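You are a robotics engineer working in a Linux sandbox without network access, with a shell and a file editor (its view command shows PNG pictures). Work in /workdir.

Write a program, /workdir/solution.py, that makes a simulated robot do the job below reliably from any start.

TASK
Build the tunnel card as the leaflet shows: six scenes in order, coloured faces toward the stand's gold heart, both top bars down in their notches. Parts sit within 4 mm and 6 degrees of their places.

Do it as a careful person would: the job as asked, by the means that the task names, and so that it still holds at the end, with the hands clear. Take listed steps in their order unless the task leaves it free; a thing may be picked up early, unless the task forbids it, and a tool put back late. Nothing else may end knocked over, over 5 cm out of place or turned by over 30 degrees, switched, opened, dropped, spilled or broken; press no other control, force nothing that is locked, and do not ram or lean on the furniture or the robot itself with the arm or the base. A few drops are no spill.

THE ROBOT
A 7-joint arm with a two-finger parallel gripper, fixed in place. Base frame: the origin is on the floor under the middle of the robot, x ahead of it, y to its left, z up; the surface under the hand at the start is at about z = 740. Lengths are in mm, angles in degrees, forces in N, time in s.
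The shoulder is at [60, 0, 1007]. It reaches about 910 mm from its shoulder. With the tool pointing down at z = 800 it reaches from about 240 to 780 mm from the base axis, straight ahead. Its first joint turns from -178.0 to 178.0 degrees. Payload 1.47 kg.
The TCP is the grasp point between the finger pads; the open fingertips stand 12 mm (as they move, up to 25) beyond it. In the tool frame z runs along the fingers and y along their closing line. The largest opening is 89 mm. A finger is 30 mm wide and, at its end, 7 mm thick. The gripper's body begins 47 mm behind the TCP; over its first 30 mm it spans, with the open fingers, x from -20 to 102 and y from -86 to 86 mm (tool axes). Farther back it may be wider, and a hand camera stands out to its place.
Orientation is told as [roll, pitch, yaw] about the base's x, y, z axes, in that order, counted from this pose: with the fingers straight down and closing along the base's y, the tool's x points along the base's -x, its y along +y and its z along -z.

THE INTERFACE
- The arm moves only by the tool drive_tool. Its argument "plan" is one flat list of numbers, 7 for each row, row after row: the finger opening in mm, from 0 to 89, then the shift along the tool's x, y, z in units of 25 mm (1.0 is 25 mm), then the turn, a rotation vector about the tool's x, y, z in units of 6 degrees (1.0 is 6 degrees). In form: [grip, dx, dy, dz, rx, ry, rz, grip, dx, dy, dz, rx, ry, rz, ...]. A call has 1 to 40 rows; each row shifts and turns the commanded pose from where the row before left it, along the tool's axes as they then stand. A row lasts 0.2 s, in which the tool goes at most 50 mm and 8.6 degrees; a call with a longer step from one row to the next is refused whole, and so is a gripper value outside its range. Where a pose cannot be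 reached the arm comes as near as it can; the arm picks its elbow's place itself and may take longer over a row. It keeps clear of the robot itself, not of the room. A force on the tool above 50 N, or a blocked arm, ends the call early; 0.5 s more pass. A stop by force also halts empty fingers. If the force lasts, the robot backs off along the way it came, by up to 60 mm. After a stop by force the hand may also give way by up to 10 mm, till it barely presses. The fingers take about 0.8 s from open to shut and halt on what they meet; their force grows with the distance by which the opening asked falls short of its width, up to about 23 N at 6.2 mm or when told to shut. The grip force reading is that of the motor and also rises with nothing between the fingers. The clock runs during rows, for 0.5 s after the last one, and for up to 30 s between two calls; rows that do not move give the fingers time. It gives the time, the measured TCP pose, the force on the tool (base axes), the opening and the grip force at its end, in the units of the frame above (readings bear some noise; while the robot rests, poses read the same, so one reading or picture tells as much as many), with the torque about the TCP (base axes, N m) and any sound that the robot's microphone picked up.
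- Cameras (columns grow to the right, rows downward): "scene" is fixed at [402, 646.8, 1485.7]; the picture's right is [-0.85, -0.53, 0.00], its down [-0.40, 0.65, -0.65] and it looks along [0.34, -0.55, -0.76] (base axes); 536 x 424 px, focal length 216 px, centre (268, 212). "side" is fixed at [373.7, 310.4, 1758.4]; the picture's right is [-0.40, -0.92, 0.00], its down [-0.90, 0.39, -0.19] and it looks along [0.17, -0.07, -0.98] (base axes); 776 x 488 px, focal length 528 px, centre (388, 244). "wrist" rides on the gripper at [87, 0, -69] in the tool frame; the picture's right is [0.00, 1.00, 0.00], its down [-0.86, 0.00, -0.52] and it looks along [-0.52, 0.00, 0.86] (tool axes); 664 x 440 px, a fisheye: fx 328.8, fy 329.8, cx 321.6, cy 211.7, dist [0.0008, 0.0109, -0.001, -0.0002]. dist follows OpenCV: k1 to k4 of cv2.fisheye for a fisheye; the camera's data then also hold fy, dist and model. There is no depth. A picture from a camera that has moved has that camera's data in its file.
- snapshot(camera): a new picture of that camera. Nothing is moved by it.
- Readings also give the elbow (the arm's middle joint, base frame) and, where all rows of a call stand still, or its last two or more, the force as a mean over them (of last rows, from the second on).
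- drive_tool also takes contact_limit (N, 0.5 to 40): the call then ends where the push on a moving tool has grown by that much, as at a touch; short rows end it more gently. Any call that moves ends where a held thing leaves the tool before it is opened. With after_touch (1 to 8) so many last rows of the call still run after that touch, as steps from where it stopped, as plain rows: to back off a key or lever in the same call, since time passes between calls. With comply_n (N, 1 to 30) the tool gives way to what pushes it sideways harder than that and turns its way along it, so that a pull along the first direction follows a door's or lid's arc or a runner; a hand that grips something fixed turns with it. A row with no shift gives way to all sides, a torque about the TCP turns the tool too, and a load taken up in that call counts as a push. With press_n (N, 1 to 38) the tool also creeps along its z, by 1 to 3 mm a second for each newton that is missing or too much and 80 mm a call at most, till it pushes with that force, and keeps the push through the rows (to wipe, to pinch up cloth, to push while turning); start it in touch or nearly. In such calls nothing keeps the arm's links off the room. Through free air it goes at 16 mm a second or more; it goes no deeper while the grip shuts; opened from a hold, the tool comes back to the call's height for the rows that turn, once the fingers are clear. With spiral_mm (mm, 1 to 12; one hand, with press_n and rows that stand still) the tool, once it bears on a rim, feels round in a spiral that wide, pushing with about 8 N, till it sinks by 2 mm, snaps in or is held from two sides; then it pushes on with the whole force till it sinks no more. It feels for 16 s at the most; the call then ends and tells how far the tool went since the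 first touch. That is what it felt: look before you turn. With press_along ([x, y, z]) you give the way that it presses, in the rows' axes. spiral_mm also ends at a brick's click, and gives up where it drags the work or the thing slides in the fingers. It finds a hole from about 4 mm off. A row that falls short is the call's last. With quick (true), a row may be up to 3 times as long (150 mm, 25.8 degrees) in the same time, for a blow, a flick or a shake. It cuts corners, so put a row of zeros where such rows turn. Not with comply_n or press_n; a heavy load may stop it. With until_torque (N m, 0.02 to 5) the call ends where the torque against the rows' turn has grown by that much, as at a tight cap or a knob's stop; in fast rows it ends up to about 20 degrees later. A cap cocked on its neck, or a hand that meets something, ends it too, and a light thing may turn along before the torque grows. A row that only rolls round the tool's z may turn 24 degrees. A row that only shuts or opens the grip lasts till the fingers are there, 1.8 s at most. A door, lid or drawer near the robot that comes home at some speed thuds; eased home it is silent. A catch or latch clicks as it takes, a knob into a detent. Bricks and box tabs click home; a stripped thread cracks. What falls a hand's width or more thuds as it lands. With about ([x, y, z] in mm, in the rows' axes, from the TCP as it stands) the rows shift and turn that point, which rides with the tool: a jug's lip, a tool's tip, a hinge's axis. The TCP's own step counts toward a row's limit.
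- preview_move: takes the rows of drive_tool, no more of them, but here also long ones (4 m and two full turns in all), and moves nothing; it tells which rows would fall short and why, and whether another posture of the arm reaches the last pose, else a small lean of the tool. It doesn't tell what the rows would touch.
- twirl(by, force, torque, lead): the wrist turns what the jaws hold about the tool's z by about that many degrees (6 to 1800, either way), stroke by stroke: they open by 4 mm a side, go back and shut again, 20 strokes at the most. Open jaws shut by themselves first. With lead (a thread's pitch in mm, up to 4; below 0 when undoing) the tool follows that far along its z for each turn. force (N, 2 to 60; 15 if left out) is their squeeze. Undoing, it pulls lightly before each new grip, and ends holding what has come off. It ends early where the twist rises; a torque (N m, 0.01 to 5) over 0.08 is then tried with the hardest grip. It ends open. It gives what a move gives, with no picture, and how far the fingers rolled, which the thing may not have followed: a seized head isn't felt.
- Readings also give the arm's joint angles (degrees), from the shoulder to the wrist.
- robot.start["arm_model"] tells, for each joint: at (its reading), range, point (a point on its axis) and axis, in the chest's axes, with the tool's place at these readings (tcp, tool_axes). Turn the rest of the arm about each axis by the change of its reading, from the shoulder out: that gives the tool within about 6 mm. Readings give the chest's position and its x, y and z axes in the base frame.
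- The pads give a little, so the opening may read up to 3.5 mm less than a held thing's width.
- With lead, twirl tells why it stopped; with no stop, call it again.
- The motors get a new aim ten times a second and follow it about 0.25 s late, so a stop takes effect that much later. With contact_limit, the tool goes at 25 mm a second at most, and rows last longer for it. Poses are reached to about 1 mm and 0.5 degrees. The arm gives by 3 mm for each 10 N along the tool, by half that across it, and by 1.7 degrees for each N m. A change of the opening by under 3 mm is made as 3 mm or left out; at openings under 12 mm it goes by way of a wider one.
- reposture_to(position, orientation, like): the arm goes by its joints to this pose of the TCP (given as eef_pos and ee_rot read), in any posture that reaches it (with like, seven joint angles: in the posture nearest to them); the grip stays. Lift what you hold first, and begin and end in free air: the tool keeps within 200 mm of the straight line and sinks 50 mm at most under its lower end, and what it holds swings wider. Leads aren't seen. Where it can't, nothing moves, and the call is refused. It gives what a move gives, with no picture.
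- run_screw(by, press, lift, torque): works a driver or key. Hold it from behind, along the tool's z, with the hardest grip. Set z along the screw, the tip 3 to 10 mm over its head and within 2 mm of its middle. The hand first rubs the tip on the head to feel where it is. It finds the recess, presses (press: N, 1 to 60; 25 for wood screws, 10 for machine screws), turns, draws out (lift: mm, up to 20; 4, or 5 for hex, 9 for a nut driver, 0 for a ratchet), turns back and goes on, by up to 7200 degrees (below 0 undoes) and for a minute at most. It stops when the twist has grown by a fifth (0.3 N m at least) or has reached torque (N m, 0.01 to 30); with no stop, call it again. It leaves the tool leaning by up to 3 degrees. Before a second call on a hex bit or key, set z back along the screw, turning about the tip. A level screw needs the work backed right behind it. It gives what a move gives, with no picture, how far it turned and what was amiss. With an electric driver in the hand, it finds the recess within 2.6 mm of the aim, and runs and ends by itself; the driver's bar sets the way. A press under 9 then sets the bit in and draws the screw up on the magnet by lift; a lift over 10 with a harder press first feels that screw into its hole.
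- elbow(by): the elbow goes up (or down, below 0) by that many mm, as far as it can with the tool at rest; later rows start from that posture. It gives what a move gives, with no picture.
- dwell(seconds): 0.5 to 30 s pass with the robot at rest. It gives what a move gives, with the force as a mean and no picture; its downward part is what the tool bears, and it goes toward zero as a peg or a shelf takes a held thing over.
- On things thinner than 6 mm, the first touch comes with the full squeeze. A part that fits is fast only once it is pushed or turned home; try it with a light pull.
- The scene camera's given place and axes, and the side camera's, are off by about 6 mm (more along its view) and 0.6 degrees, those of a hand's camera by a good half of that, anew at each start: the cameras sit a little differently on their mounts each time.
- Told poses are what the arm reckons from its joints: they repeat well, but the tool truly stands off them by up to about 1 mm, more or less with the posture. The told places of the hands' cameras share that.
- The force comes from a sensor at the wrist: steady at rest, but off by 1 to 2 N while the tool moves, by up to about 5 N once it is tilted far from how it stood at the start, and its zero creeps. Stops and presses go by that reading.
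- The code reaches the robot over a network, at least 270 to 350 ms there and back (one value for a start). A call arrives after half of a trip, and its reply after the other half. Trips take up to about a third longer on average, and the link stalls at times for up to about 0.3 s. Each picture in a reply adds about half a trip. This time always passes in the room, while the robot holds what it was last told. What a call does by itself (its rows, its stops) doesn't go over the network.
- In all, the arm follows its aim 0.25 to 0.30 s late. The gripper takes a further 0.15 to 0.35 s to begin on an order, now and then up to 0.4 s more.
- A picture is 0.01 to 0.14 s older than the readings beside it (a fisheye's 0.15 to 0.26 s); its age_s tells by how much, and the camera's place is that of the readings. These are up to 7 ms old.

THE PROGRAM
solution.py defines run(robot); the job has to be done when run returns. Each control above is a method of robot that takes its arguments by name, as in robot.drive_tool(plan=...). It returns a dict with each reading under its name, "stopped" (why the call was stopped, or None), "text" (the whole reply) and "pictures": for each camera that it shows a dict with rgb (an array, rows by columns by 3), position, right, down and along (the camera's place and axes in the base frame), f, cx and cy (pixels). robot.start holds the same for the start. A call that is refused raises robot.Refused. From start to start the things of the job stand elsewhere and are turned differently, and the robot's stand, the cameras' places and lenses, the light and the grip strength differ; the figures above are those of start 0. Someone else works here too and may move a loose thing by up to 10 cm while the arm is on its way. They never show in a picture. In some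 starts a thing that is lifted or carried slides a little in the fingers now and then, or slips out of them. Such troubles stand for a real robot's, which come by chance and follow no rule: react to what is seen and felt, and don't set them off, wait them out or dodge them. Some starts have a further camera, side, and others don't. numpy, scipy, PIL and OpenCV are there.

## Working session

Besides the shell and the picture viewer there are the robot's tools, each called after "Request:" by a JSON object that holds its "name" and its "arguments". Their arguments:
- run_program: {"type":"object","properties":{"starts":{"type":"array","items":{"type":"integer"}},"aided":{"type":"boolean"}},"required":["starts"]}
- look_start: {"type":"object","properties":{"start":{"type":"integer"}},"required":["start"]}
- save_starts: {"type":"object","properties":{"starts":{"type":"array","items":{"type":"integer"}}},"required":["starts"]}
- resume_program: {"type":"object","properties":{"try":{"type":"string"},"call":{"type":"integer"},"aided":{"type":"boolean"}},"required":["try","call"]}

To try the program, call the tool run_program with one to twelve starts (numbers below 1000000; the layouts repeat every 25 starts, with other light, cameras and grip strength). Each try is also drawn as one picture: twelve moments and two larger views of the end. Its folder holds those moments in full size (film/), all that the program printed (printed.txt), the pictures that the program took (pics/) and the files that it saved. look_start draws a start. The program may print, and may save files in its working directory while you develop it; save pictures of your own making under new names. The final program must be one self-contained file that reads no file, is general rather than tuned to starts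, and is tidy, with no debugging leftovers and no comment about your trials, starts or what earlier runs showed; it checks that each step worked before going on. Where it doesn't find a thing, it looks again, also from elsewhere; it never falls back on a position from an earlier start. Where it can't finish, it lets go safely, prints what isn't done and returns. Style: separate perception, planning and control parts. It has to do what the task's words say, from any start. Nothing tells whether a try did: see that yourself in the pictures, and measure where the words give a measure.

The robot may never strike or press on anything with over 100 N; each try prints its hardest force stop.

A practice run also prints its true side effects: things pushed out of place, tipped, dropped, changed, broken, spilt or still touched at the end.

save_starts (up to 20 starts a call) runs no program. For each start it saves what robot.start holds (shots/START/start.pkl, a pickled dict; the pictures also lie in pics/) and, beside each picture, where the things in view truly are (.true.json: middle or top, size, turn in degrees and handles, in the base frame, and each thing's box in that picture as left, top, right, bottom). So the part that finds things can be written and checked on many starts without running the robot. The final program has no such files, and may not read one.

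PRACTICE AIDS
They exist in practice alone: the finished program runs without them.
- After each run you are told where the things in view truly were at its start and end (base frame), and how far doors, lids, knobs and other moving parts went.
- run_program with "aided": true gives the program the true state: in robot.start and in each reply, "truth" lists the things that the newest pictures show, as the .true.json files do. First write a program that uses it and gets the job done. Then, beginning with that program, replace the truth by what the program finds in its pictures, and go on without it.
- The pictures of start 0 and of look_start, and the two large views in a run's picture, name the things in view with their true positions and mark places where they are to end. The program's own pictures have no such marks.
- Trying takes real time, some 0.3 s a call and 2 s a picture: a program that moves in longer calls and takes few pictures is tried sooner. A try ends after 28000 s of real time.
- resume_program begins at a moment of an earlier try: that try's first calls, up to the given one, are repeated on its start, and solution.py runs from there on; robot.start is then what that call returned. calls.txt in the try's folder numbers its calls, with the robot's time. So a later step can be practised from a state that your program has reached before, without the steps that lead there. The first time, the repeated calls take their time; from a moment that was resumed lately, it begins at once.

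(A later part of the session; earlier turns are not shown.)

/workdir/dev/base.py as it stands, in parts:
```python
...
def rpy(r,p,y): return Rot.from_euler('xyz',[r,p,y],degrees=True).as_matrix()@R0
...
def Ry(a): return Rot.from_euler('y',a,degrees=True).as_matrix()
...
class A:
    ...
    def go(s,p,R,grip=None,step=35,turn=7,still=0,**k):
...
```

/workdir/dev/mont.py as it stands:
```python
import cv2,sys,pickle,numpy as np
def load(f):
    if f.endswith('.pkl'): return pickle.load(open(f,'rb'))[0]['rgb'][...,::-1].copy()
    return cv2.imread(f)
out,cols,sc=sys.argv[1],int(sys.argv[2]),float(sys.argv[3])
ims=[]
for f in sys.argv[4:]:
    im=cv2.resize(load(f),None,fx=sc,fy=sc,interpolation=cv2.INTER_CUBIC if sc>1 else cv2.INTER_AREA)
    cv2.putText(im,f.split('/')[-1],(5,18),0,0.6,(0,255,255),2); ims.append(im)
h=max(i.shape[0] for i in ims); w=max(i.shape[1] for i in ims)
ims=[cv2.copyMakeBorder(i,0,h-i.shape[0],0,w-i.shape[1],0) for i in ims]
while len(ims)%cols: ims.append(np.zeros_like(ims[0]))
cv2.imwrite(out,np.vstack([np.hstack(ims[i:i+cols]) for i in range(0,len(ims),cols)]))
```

View /workdir/pics/a.png

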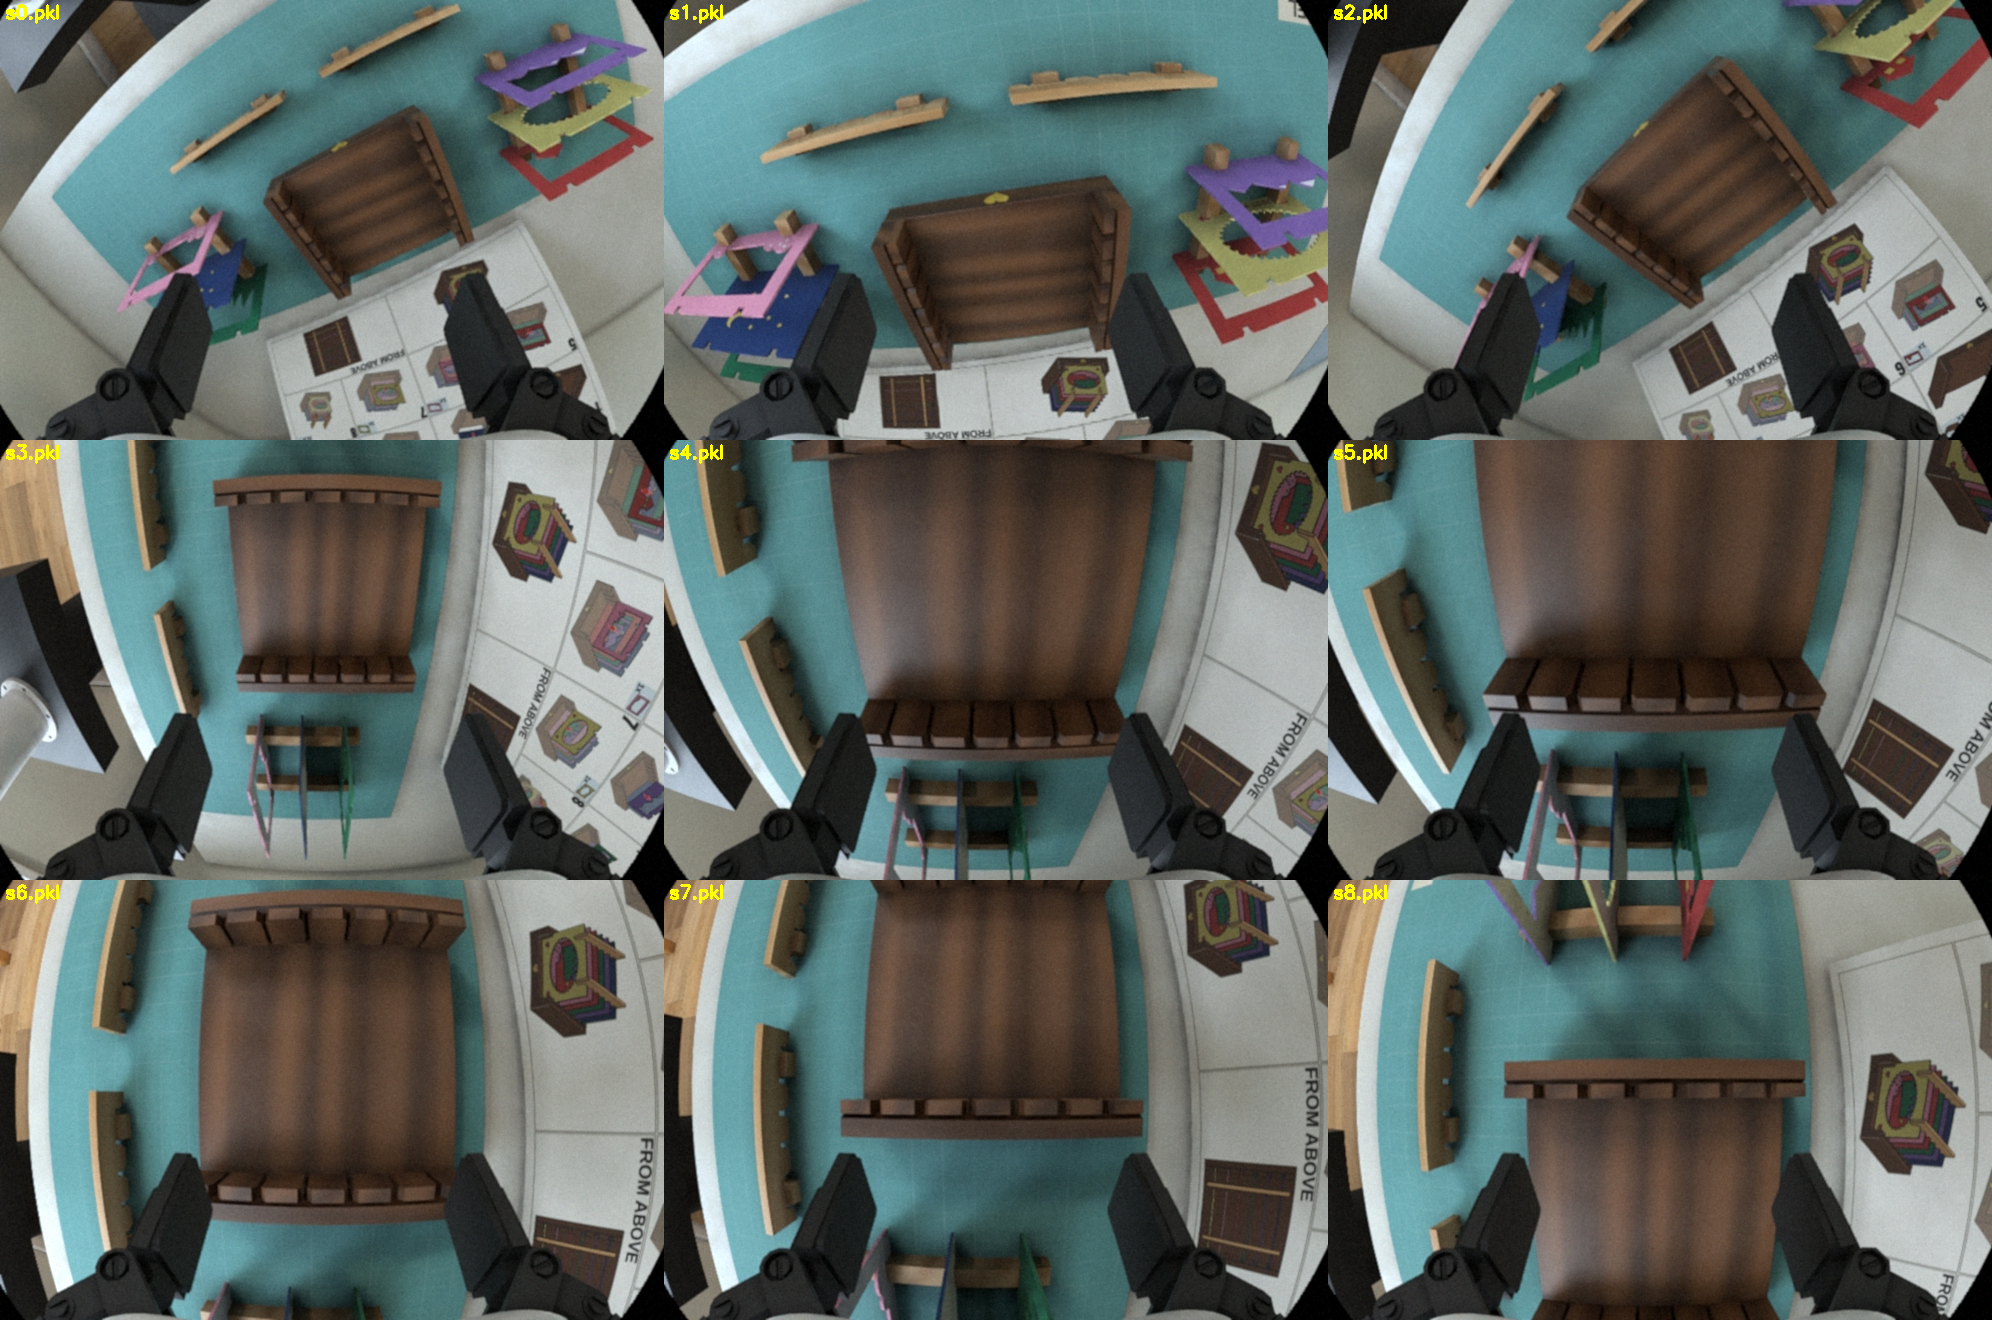

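View /workdir/pics/b.png

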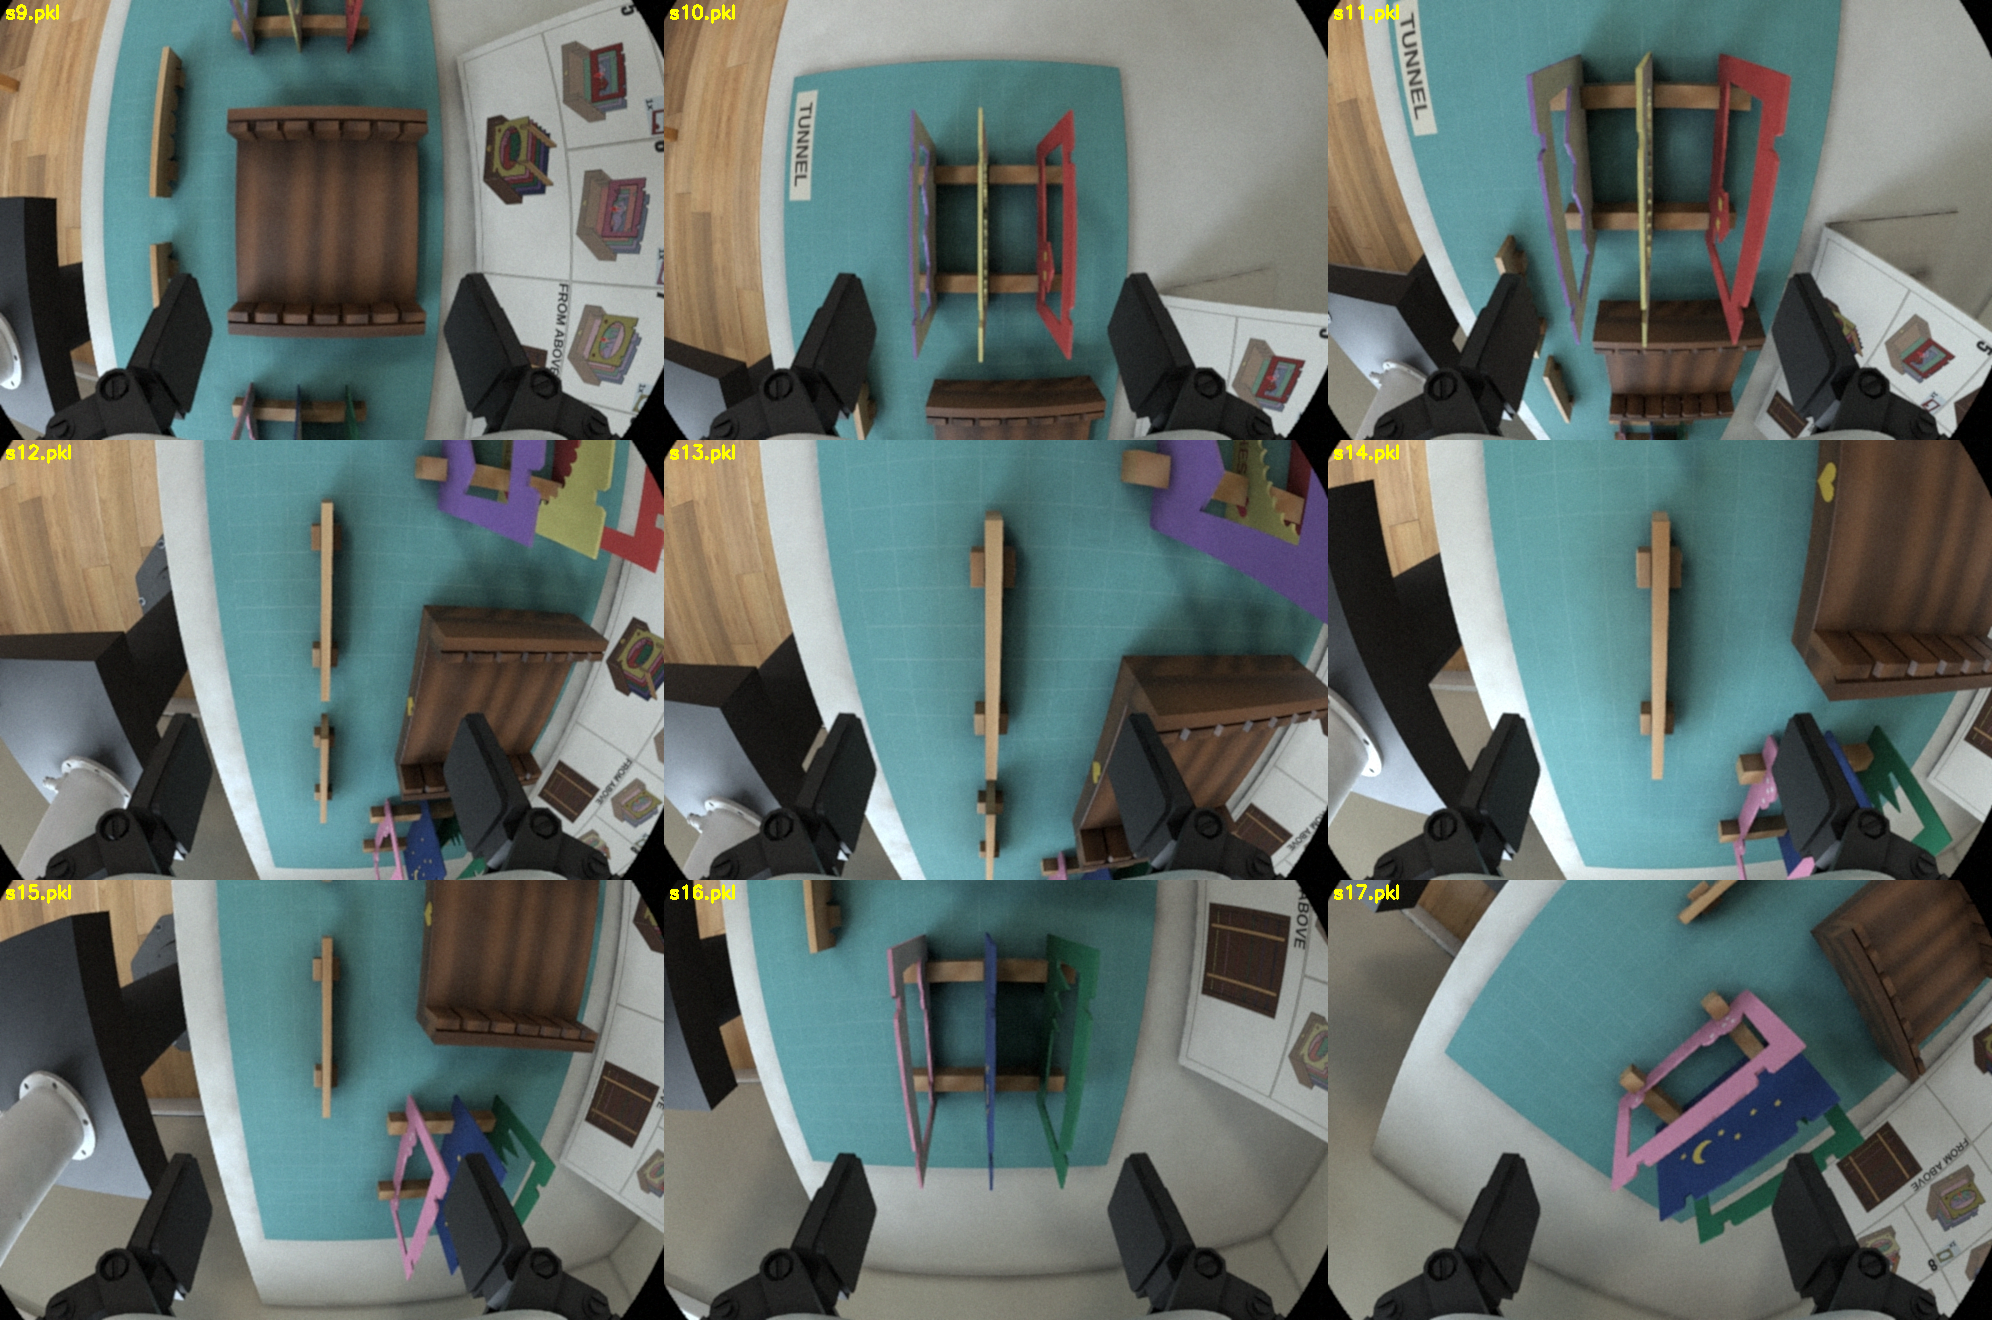

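```bash
cd /workdir; cat > dev/vis.py <<'E'
import numpy as np, cv2, pickle, json
from scipy.spatial.transform import Rotation as Rot
from scipy.optimize import least_squares
class View:
    def __init__(s,pic):
        s.rgb=pic['rgb']; s.pos=np.array(pic['position'],float)
        s.R=np.array([pic['right'],pic['down'],pic['along']],float).T
        s.R=Rot.from_matrix(s.R).as_matrix()
        s.f=np.array([pic['f'],pic.get('fy',pic['f'])]); s.c=np.array([pic['cx'],pic['cy']])
        s.dist=pic.get('dist') if pic.get('model')=='fisheye' else None
    def proj(s,P,he=None):
        q=(np.asarray(P,float)-s.pos)@s.R
        if he is not None: q=(q-he[:3])@Rot.from_rotvec(he[3:6],degrees=True).as_matrix()
        if s.dist is None: return q[...,:2]/q[...,2:]*s.f+s.c
        r=np.hypot(q[...,0],q[...,1])+1e-9; t=np.arctan2(r,q[...,2]); t2=t*t; k=s.dist
        td=t*(1+t2*(k[0]+t2*(k[1]+t2*(k[2]+t2*k[3]))))
        return q[...,:2]*(td/r)[...,None]*s.f+s.c
def loadv(f):
    if f.endswith('.pkl'): return View(pickle.load(open(f,'rb'))[0])
    d=json.load(open(f[:-4]+'.json')); d['rgb']=cv2.imread(f)[...,::-1].copy(); return View(d)
def rect(v,o,a,b,ra,rb,s=6,he=None,grid=10,gain=1):
    A=np.arange(ra[0],ra[1],1/s);B=np.arange(rb[0],rb[1],1/s)
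    P=np.array(o,float)+A[None,:,None]*np.array(a)+B[:,None,None]*np.array(b)
    uv=v.proj(P,he).astype(np.float32)
    im=cv2.remap(v.rgb[...,::-1],uv[...,0],uv[...,1],cv2.INTER_CUBIC)
    im=np.clip(255*(im/255.)**(1/gain),0,255).astype(np.uint8)
    if grid:
        for x in range(int(np.ceil(ra[0]/grid))*grid,int(ra[1]),grid):
            X=int(round((x-ra[0])*s)); cv2.line(im,(X,0),(X,8),(0,255,255)); cv2.putText(im,str(x),(X-10,20),0,0.4,(0,255,255))
            for y in range(int(np.ceil(rb[0]/grid))*grid,int(rb[1]),grid):
                cv2.circle(im,(X,int(round((y-rb[0])*s))),1,(0,255,255))
        for y in range(int(np.ceil(rb[0]/grid))*grid,int(rb[1]),grid):
            Y=int(round((y-rb[0])*s)); cv2.putText(im,str(y),(0,Y+4),0,0.4,(0,255,255))
    return im
E
cat > dev/t1.py <<'E'
from vis import *
V=[loadv(f'../runs/005_start14/s{i}.pkl') for i in range(18)]
c=np.array([532,190,801.])
ims=[rect(V[7],c,[1,0,0],[0,-1,0],(-85,85),(60,95),9,gain=1.6),rect(V[8],c,[1,0,0],[0,-1,0],(-85,85),(-95,-60),9,gain=1.6),
rect(V[5],c+[0,-66,-52],[1,0,0],[0,0,-1],(-85,85),(-62,0),9,gain=2)]
cv2.imwrite('../pics/a.png',np.vstack(ims))
E
cd dev; python3 t1.py
```

```text
(no output)
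```

View /workdir/pics/a.png

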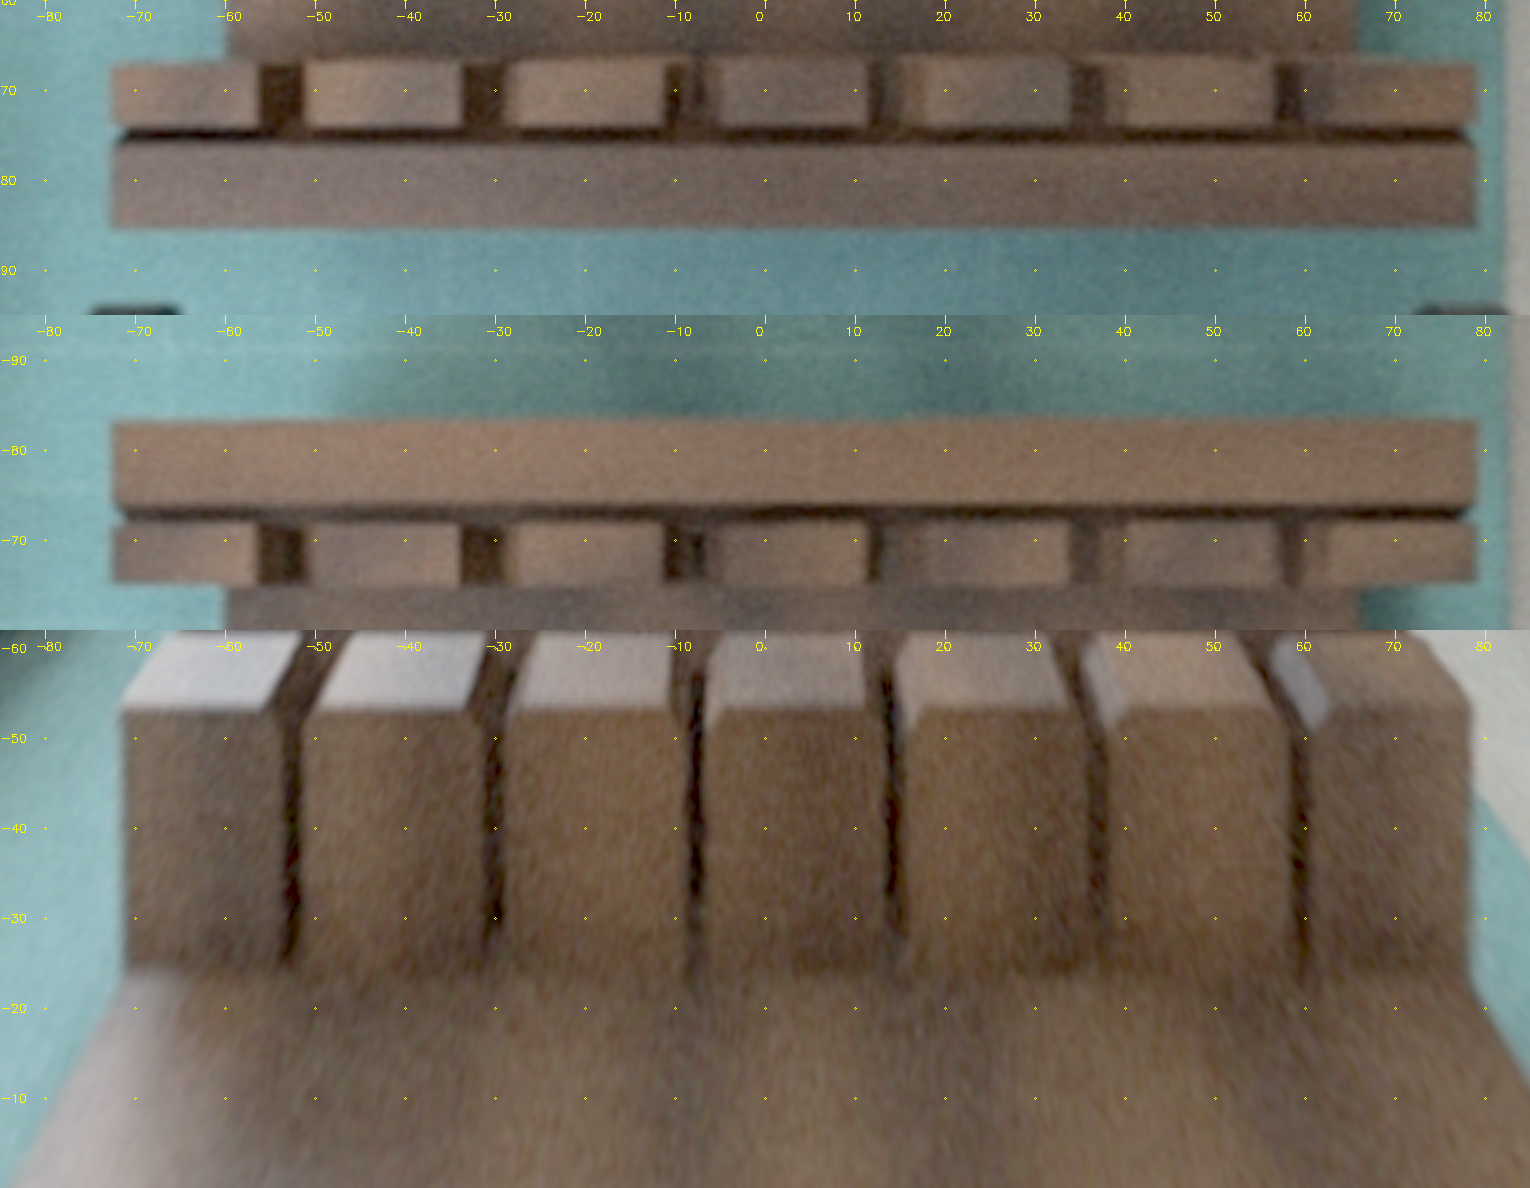

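```bash
cd /workdir; cat dev/base.py > solution.py; cat >> solution.py <<'E'
def run(robot):
    a=A(robot)
    c=np.array([532,190,0.])
    def shot(name,p,R):
        a.go(c+p,R,still=2)
        r=robot.snapshot(camera='wrist')
        pickle.dump((r['pictures']['wrist'],a.last['eef_pos'],a.last['ee_rot'],r.get('truth')),open(name+'.pkl','wb'))
        return r
    shot('s0',[-120,0,1050],rpy(0,0,-20))
    shot('s1',[-110,88,830],Ry(-25)@rpy(0,0,-5))
    shot('s2',[-130,88,810],Ry(-35)@rpy(0,0,-5))
    a.go(c+[-130,150,900],Ry(-35)@rpy(0,0,-5))
    shot('s3',[-100,225,890],Ry(-25)@rpy(0,0,-5))
    shot('s4',[-120,225,860],Ry(-35)@rpy(0,0,-5))
    a.go(c+[-120,225,950],rpy(0,0,-5))
    shot('s5',[-100,-225,950],rpy(0,0,-20))
    shot('s6',[-100,-225,890],Ry(-25)@rpy(0,0,-20))
    a.go(c+[-50,-100,970],rpy(0,0,-60))
    shot('s7',[0,0,920],rpy(0,0,-90))
    shot('s8',[0,0,920],rpy(0,0,-135))
    shot('s9',[0,0,920],rpy(0,0,-180))
    shot('s10',[0,0,920],rpy(0,0,-225))
    shot('s11',[0,0,920],rpy(0,0,-270))
    a.go(c+[0,0,920],rpy(0,0,-180))
    for g in (89,40,20,12,6,0):
        a.grip=g
        shot('g%d'%g,[0,0,920],rpy(0,0,-90))
    a.go(c+[-145,0,790],rpy(0,0,-90))
    for i in range(3):
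        a.go(c+[-145,0,760],rpy(0,0,-90),step=2,contact_limit=2); print(a.last['text'])
        a.go(c+[-145,0,790],rpy(0,0,-90))
E
```

```text
(no output)
```

Request:
{"name": "run_program", "arguments": {"starts": [14]}}

```text
start 14: the program ran to its end; ended at 73 s after 47 calls; force stops 0; side effects: none; picture: runs/006_start14/film.png
truly, at the start (base frame, mm): sky scene card middle [509.0, -35.0, 801.0], turned -90.0 degrees; mountain scene card middle [464.0, 415.0, 801.0], turned -90.0 degrees; forest scene card middle [554.0, -35.0, 801.0], turned -90.0 degrees; cottage scene card middle [554.0, 415.0, 801.0], turned -90.0 degrees; garden scene card middle [464.0, -35.0, 801.0], turned -90.0 degrees; window scene card middle [505.0, 415.0, 802.0], turned -90.0 degrees; notched top bar middle [387.0, 278.0, 765.0], turned 0.0 degrees; notched top bar middle [387.0, 102.0, 765.0], turned 0.0 degrees; grooved card stand middle [532.0, 190.0, 775.0], turned -90.0 degrees; teal work board middle [472.0, 190.0, 752.0], turned -90.0 degrees; tunnel card leaflet middle [770.0, 149.0, 873.0], turned -86.0 degrees
truly, at the end (base frame, mm): sky scene card middle [507.0, -35.0, 801.0], turned -90.0 degrees; mountain scene card middle [464.0, 415.0, 801.0], turned -90.0 degrees; forest scene card middle [552.0, -35.0, 801.0], turned -90.0 degrees; cottage scene card middle [552.0, 415.0, 801.0], turned -90.0 degrees; garden scene card middle [462.0, -35.0, 801.0], turned -90.0 degrees; window scene card middle [507.0, 415.0, 801.0], turned -90.0 degrees; notched top bar middle [387.0, 278.0, 765.0], turned 0.0 degrees; notched top bar middle [387.0, 102.0, 765.0], turned 0.0 degrees; teal work board middle [472.0, 190.0, 752.0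], turned -90.0 degrees; grooved card stand middle [532.0, 190.0, 775.0], turned -90.0 degrees; tunnel card leaflet middle [770.0, 149.0, 873.0], turned -86.0 degrees
 -67.6]
elbow: [117.0, 63.9, 1292.1]
joints allow a turn about the tool's z of: [280.0, -110.0]
chest position: [0.1, -0.1, 1007.1]
chest axes: [[1.0, 0.0, 0.0], [0.0, 1.0, 0.0], [0.0, 0.0, 1.0]]
stopped in row 10: the force on the tool changed by as much as was asked; the commanded pose now lies on the row's line, as far along as the tool got
go [387. 190. 790.] err [-0.6 -0.4 -0.4] [-0.1 -0.  -0. ] t 64.5 F [-0.3, 0.2, -0.5] w 0.0 j [71.9, 3.7, -41.1, 147.9, 4.8, 29.4, -63.4] None []
go [387. 190. 760.] err [-0.2  0.1 13.7] [-0.1 -0.  -0. ] t 67.3 F [0.0, 0.2, -0.1] w 0.0 j [70.7, 7.4, -39.0, 148.0, 10.2, 26.7, -67.3] stopped in row 10: the force on the tool changed by as much as was asked; the commanded pose now lies on the row's line, as far along as the tool got []
time: 67.3
eef_pos: [386.8, 190.1, 773.7]
ee_rot: [0.0, -0.1, -90.0]
contact_force: [0.0, 0.2, -0.1]
wrist_torque: [-0.03, 0.0, 0.0]
gripper_width: 0.0
gripper_force: 21.8
joint angles: [70.7, 7.4, -39.0, 148.0, 10.2, 26.7, -67.3]
elbow: [117.2, 63.0, 1292.1]
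joints allow a turn about the tool's z of: [280.0, -110.0]
chest position: [0.1, -0.1, 1007.1]
chest axes: [[1.0, 0.0, 0.0], [0.0, 1.0, 0.0], [0.0, 0.0, 1.0]]
stopped in row 10: the force on the tool changed by as much as was asked; the commanded pose now lies on the row's line, as far along as the tool got
go [387. 190. 790.] err [ 0.  -0.5 -0.4] [0.4 0.1 0. ] t 68.5 F [-0.3, 0.0, -0.4] w 0.0 j [71.1, 3.6, -40.5, 147.9, 5.6, 29.3, -64.3] None []
go [387. 190. 760.] err [ 0.2  0.1 13.6] [-0.1 -0.  -0. ] t 71.4 F [-0.1, 0.2, -0.3] w 0.0 j [70.2, 7.4, -38.6, 147.9, 10.2, 26.7, -67.3] stopped in row 10: the force on the tool changed by as much as was asked; the commanded pose now lies on the row's line, as far along as the tool got []
time: 71.4
eef_pos: [387.2, 190.1, 773.6]
ee_rot: [0.0, -0.1, -90.0]
contact_force: [-0.1, 0.2, -0.3]
wrist_torque: [-0.03, -0.03, 0.0]
gripper_width: 0.0
gripper_force: 22.5
joint angles: [70.2, 7.4, -38.6, 147.9, 10.2, 26.7, -67.3]
elbow: [117.2, 62.9, 1292.0]
joints allow a turn about the tool's z of: [280.0, -110.0]
chest position: [0.1, -0.1, 1007.1]
chest axes: [[1.0, 0.0, 0.0], [0.0, 1.0, 0.0], [0.0, 0.0, 1.0]]
stopped in row 10: the force on the tool changed by as much as was asked; the commanded pose now lies on the row's line, as far along as the tool got
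go [387. 190. 790.] err [-0.9 -0.3  0. ] [-0.1 -0.  -0. ] t 72.5 F [-0.4, 0.2, -0.3] w 0.0 j [71.0, 3.5, -40.2, 148.0, 4.4, 29.4, -63.1] None []
```

```bash
cd /workdir; r=runs/006_start14; python3 dev/mont.py pics/a.png 3 1 $r/s{0,1,2,3,4,6}.pkl $r/g{20,12,0}.pkl
```

```text
(no output)
```

View /workdir/pics/a.png

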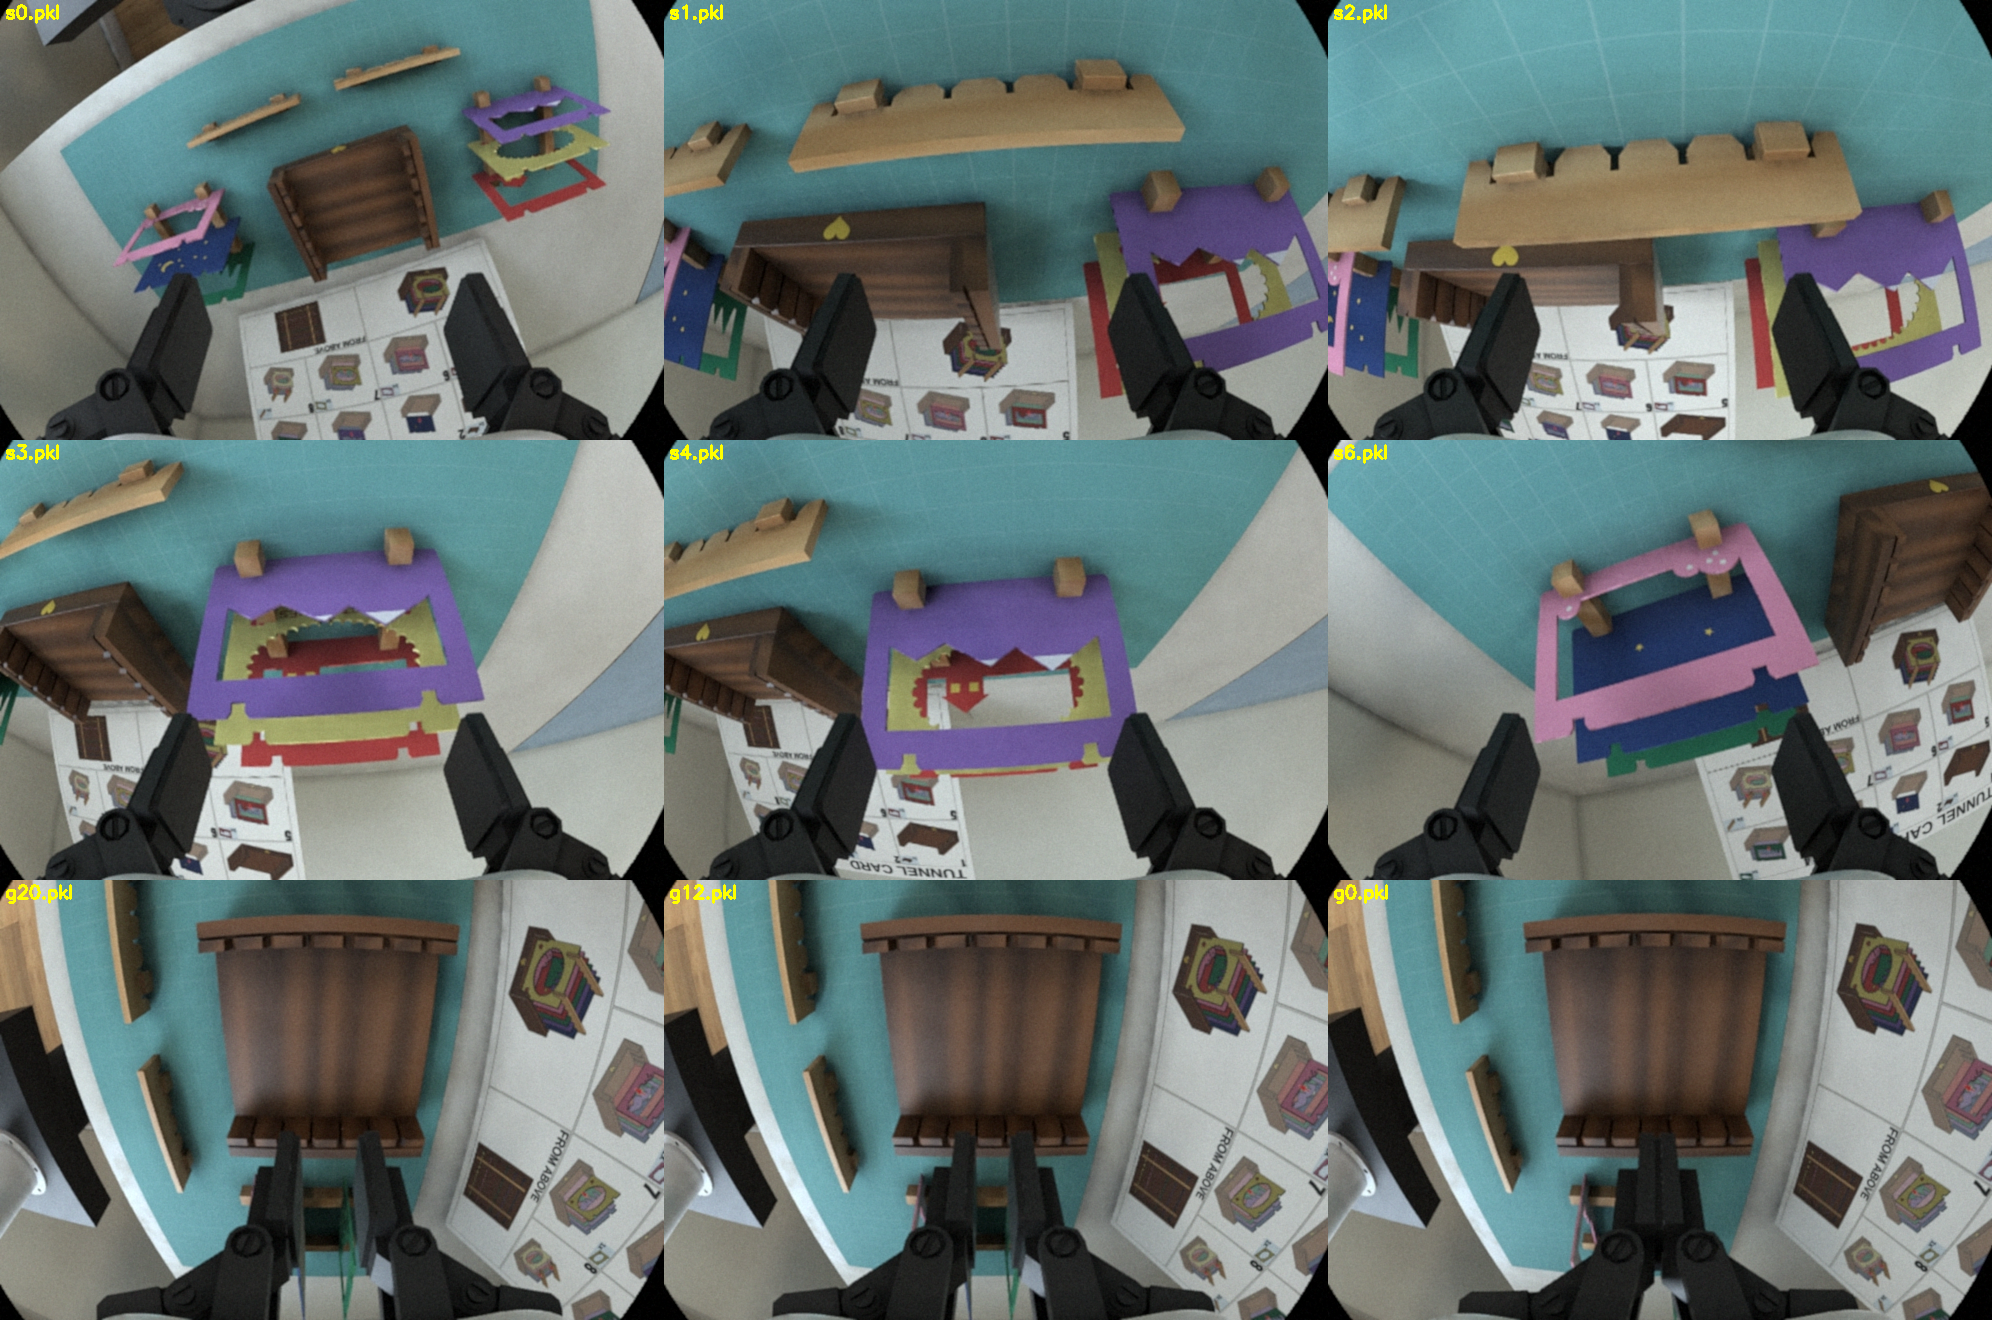

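```bash
cd /workdir; cat > dev/fit0.py <<'E'
from vis import *
def box_hit(o,D,boxes):
    hit=np.zeros(len(D),bool)
    for lo,hi in boxes:
        with np.errstate(divide='ignore',invalid='ignore'):
            a=(np.array(lo)-o)/D;b=(np.array(hi)-o)/D
        t0=np.minimum(a,b).max(1);t1=np.maximum(a,b).min(1)
        hit|=(t1>t0)&(t1>0)
    return hit
def box_edges(boxes,step):
    P=[];T=[]
    for lo,hi in boxes:
        for k in range(3):
            i,j=[(1,2),(0,2),(0,1)][k]
            n=int((hi[k]-lo[k]-4)//step)+1
            if n<1: continue
            s=(lo[k]+hi[k])/2+(np.arange(n)-(n-1)/2)*step
            for u in(lo[i],hi[i]):
                for w in(lo[j],hi[j]):
                    p=np.zeros((n,3));p[:,k]=s;p[:,i]=u;p[:,j]=w;P.append(p);T.append(np.tile(np.eye(3)[k],(n,1)))
    return np.vstack(P),np.vstack(T)
STAND=[((-74,-84,0),(74,84,22)),((-74,65,22),(74,84,52)),((-74,-84,22),(74,-65,52))]
def outline(boxes,cam,step=4):
    P,T=box_edges(boxes,step)
    D=P-cam; N=np.cross(T,D);N/=np.linalg.norm(N,axis=1,keepdims=True)
    a=box_hit(cam,D+0.3*N,boxes);b=box_hit(cam,D-0.3*N,boxes)
    N[a]*=-1; k=a!=b
    k&=~box_hit(cam,D+2.5*N,boxes)
    return P[k],T[k],N[k]
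def tealness(rgb):
    f=rgb.astype(np.float32)+6
    return np.log(f[...,1])+np.log(f[...,2])-2*np.log(f[...,0])
def measure(v,P,T,N,he,reach):
    uv=v.proj(P,he);t=v.proj(P+T*.5,he)-uv;t/=np.linalg.norm(t,axis=1,keepdims=True)
    n=np.c_[-t[:,1],t[:,0]];n*=np.sign(((v.proj(P+N*.5,he)-uv)*n).sum(1))[:,None]
    s=np.arange(-reach-4,reach+4.1,.5)
    G=uv[:,None,None]+s[None,:,None,None]*n[:,None,None]+np.array([-2,-1,0,1,2.])[None,None,:,None]*t[:,None,None]
    G=G.reshape(len(P),-1,2).astype(np.float32)
    C=cv2.remap(v.rgb.astype(np.float32),G[...,0],G[...,1],cv2.INTER_LINEAR).reshape(len(P),len(s),5,3).mean(2)
    tl=tealness(C); sc=tl[:,12:-4]-tl[:,4:-12]
    k=sc.argmax(1)+8; i=np.arange(len(P))
    ci=C[i,k-6];co=C[i,k+6];d=co-ci
    w=C[i[:,None],k[:,None]+np.arange(-6,7)]
    fr=((w-ci[:,None])*d[:,None]).sum(2)/((d*d).sum(1)[:,None]+1e-6)
    off=s[k]+3-np.trapezoid(fr,dx=.5,axis=1)
    ok=(tl[i,k+7]>0.6)&(tl[i,k-7]<-.1)&(uv>8).all(1)&(uv<[656,432]).all(1)
    return ok,uv+off[:,None]*n,n
def Rz(a): return Rot.from_euler('z',a,degrees=True).as_matrix()
def fit(V,x,verbose=True):
    for reach in(14,6,3,3):
        obs=[]
        for v in V:
            R=Rz(x[3]);P,T,N=outline(STAND,(v.pos-x[:3])@R)
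            ok,uv,n=measure(v,P@R.T+x[:3],T@R.T,N@R.T,x[4:],reach)
            obs.append((v,P[ok],uv[ok],n[ok]))
        def res(x,split=False):
            r=[((v.proj(P@Rz(x[3]).T+x[:3],x[4:10])-uv)*n).sum(1) for v,P,uv,n in obs]
            if split: return r
            return np.concatenate(r+[x[4:7]/4,x[7:10]/.4])
        x=least_squares(res,x,loss='soft_l1',f_scale=.5).x
    if verbose: print(x.round(2),[(len(r),r.mean().round(2),r.std().round(2)) for r in res(x,True) if len(r)])
    return x
if __name__=='__main__':
    np.set_printoptions(suppress=True,legacy='1.25')
    V=[loadv(f'../runs/005_start14/s{i}.pkl') for i in range(10)]
    W=[loadv(f'../runs/006_start14/s{i}.pkl') for i in (0,7,8,9,10,11)]
    x0=np.array([532,190,749,0,0,0,0,0,0,0.])
    fit(V,x0);fit(W,x0);x=fit(V+W,x0)
    fit([W[i] for i in(0,1,3)],x0);fit([W[i] for i in(0,1,5)],x0)
    he=x[4:];np.save('he14.npy',he)
    U=[loadv(f'../runs/006_start14/s{i}.pkl') for i in range(7)]
    ims=[rect(U[2],[384,278,749],[0,-1,0],[0,0,-1],(-80,80),(-38,6),9,he,gain=1.2),
      rect(U[3],[461,415,749],[0,-1,0],[0,0,-1],(-80,80),(-112,-75),9,he,gain=1.2),
      rect(U[6],[465,-35,749],[0,-1,0],[0,0,-1],(-80,80),(-112,-75),9,he,gain=1.2),
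      rect(V[5],[532,190-65,749],[1,0,0],[0,0,-1],(-80,80),(-58,-15),9,he,gain=2)]
    cv2.imwrite('../pics/a.png',np.vstack(ims))
E
cd dev; time python3 fit0.py
```

```text
[532.56 190.65 748.99   0.05  -2.27  -1.14   3.06   0.12  -0.12   0.01] [(166, 0.16, 0.55), (106, -0.05, 0.53), (168, 0.2, 0.46), (269, 0.15, 0.35), (105, 0.65, 0.9), (78, 0.48, 0.6), (149, -0.11, 0.59), (130, 0.32, 0.9), (107, 0.26, 0.78), (182, 0.08, 0.57)]
[532.46 190.02 759.64  -0.06  -1.71   5.87  -5.74   0.31  -0.32   0.1 ] [(167, 0.35, 0.39), (264, 0.07, 0.37), (151, 0.15, 0.67), (170, 0.37, 0.82), (176, 0.13, 0.66), (273, 0.16, 0.31)]
[532.5  190.04 748.86   0.05  -1.84  -0.41   3.45   0.16  -0.27  -0.02] [(166, 0.26, 0.49), (106, 0.44, 0.82), (168, 0.29, 0.49), (266, 0.15, 0.39), (105, 0.54, 0.91), (77, 0.33, 0.78), (150, 0.06, 0.56), (131, 0.43, 0.87), (105, 0.35, 0.73), (182, 0.17, 0.6), (167, 0.34, 0.41), (264, 0.04, 0.45), (151, 0.15, 0.71), (170, 0.38, 0.8), (176, 0.14, 0.69), (273, 0.13, 0.38)]
[532.36 190.03 753.41   0.02  -1.35   2.44  -0.52   0.25  -0.37  -0.03] [(167, 0.35, 0.4), (264, 0.03, 0.37), (169, 0.29, 0.8)]
[532.39 190.04 752.19  -0.11  -1.41   2.39   0.5    0.38  -0.37   0.16] [(167, 0.34, 0.41), (264, 0.01, 0.36), (272, 0.08, 0.3)]
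real	0m4.666s
user	0m5.328s
sys	0m0.440s
```

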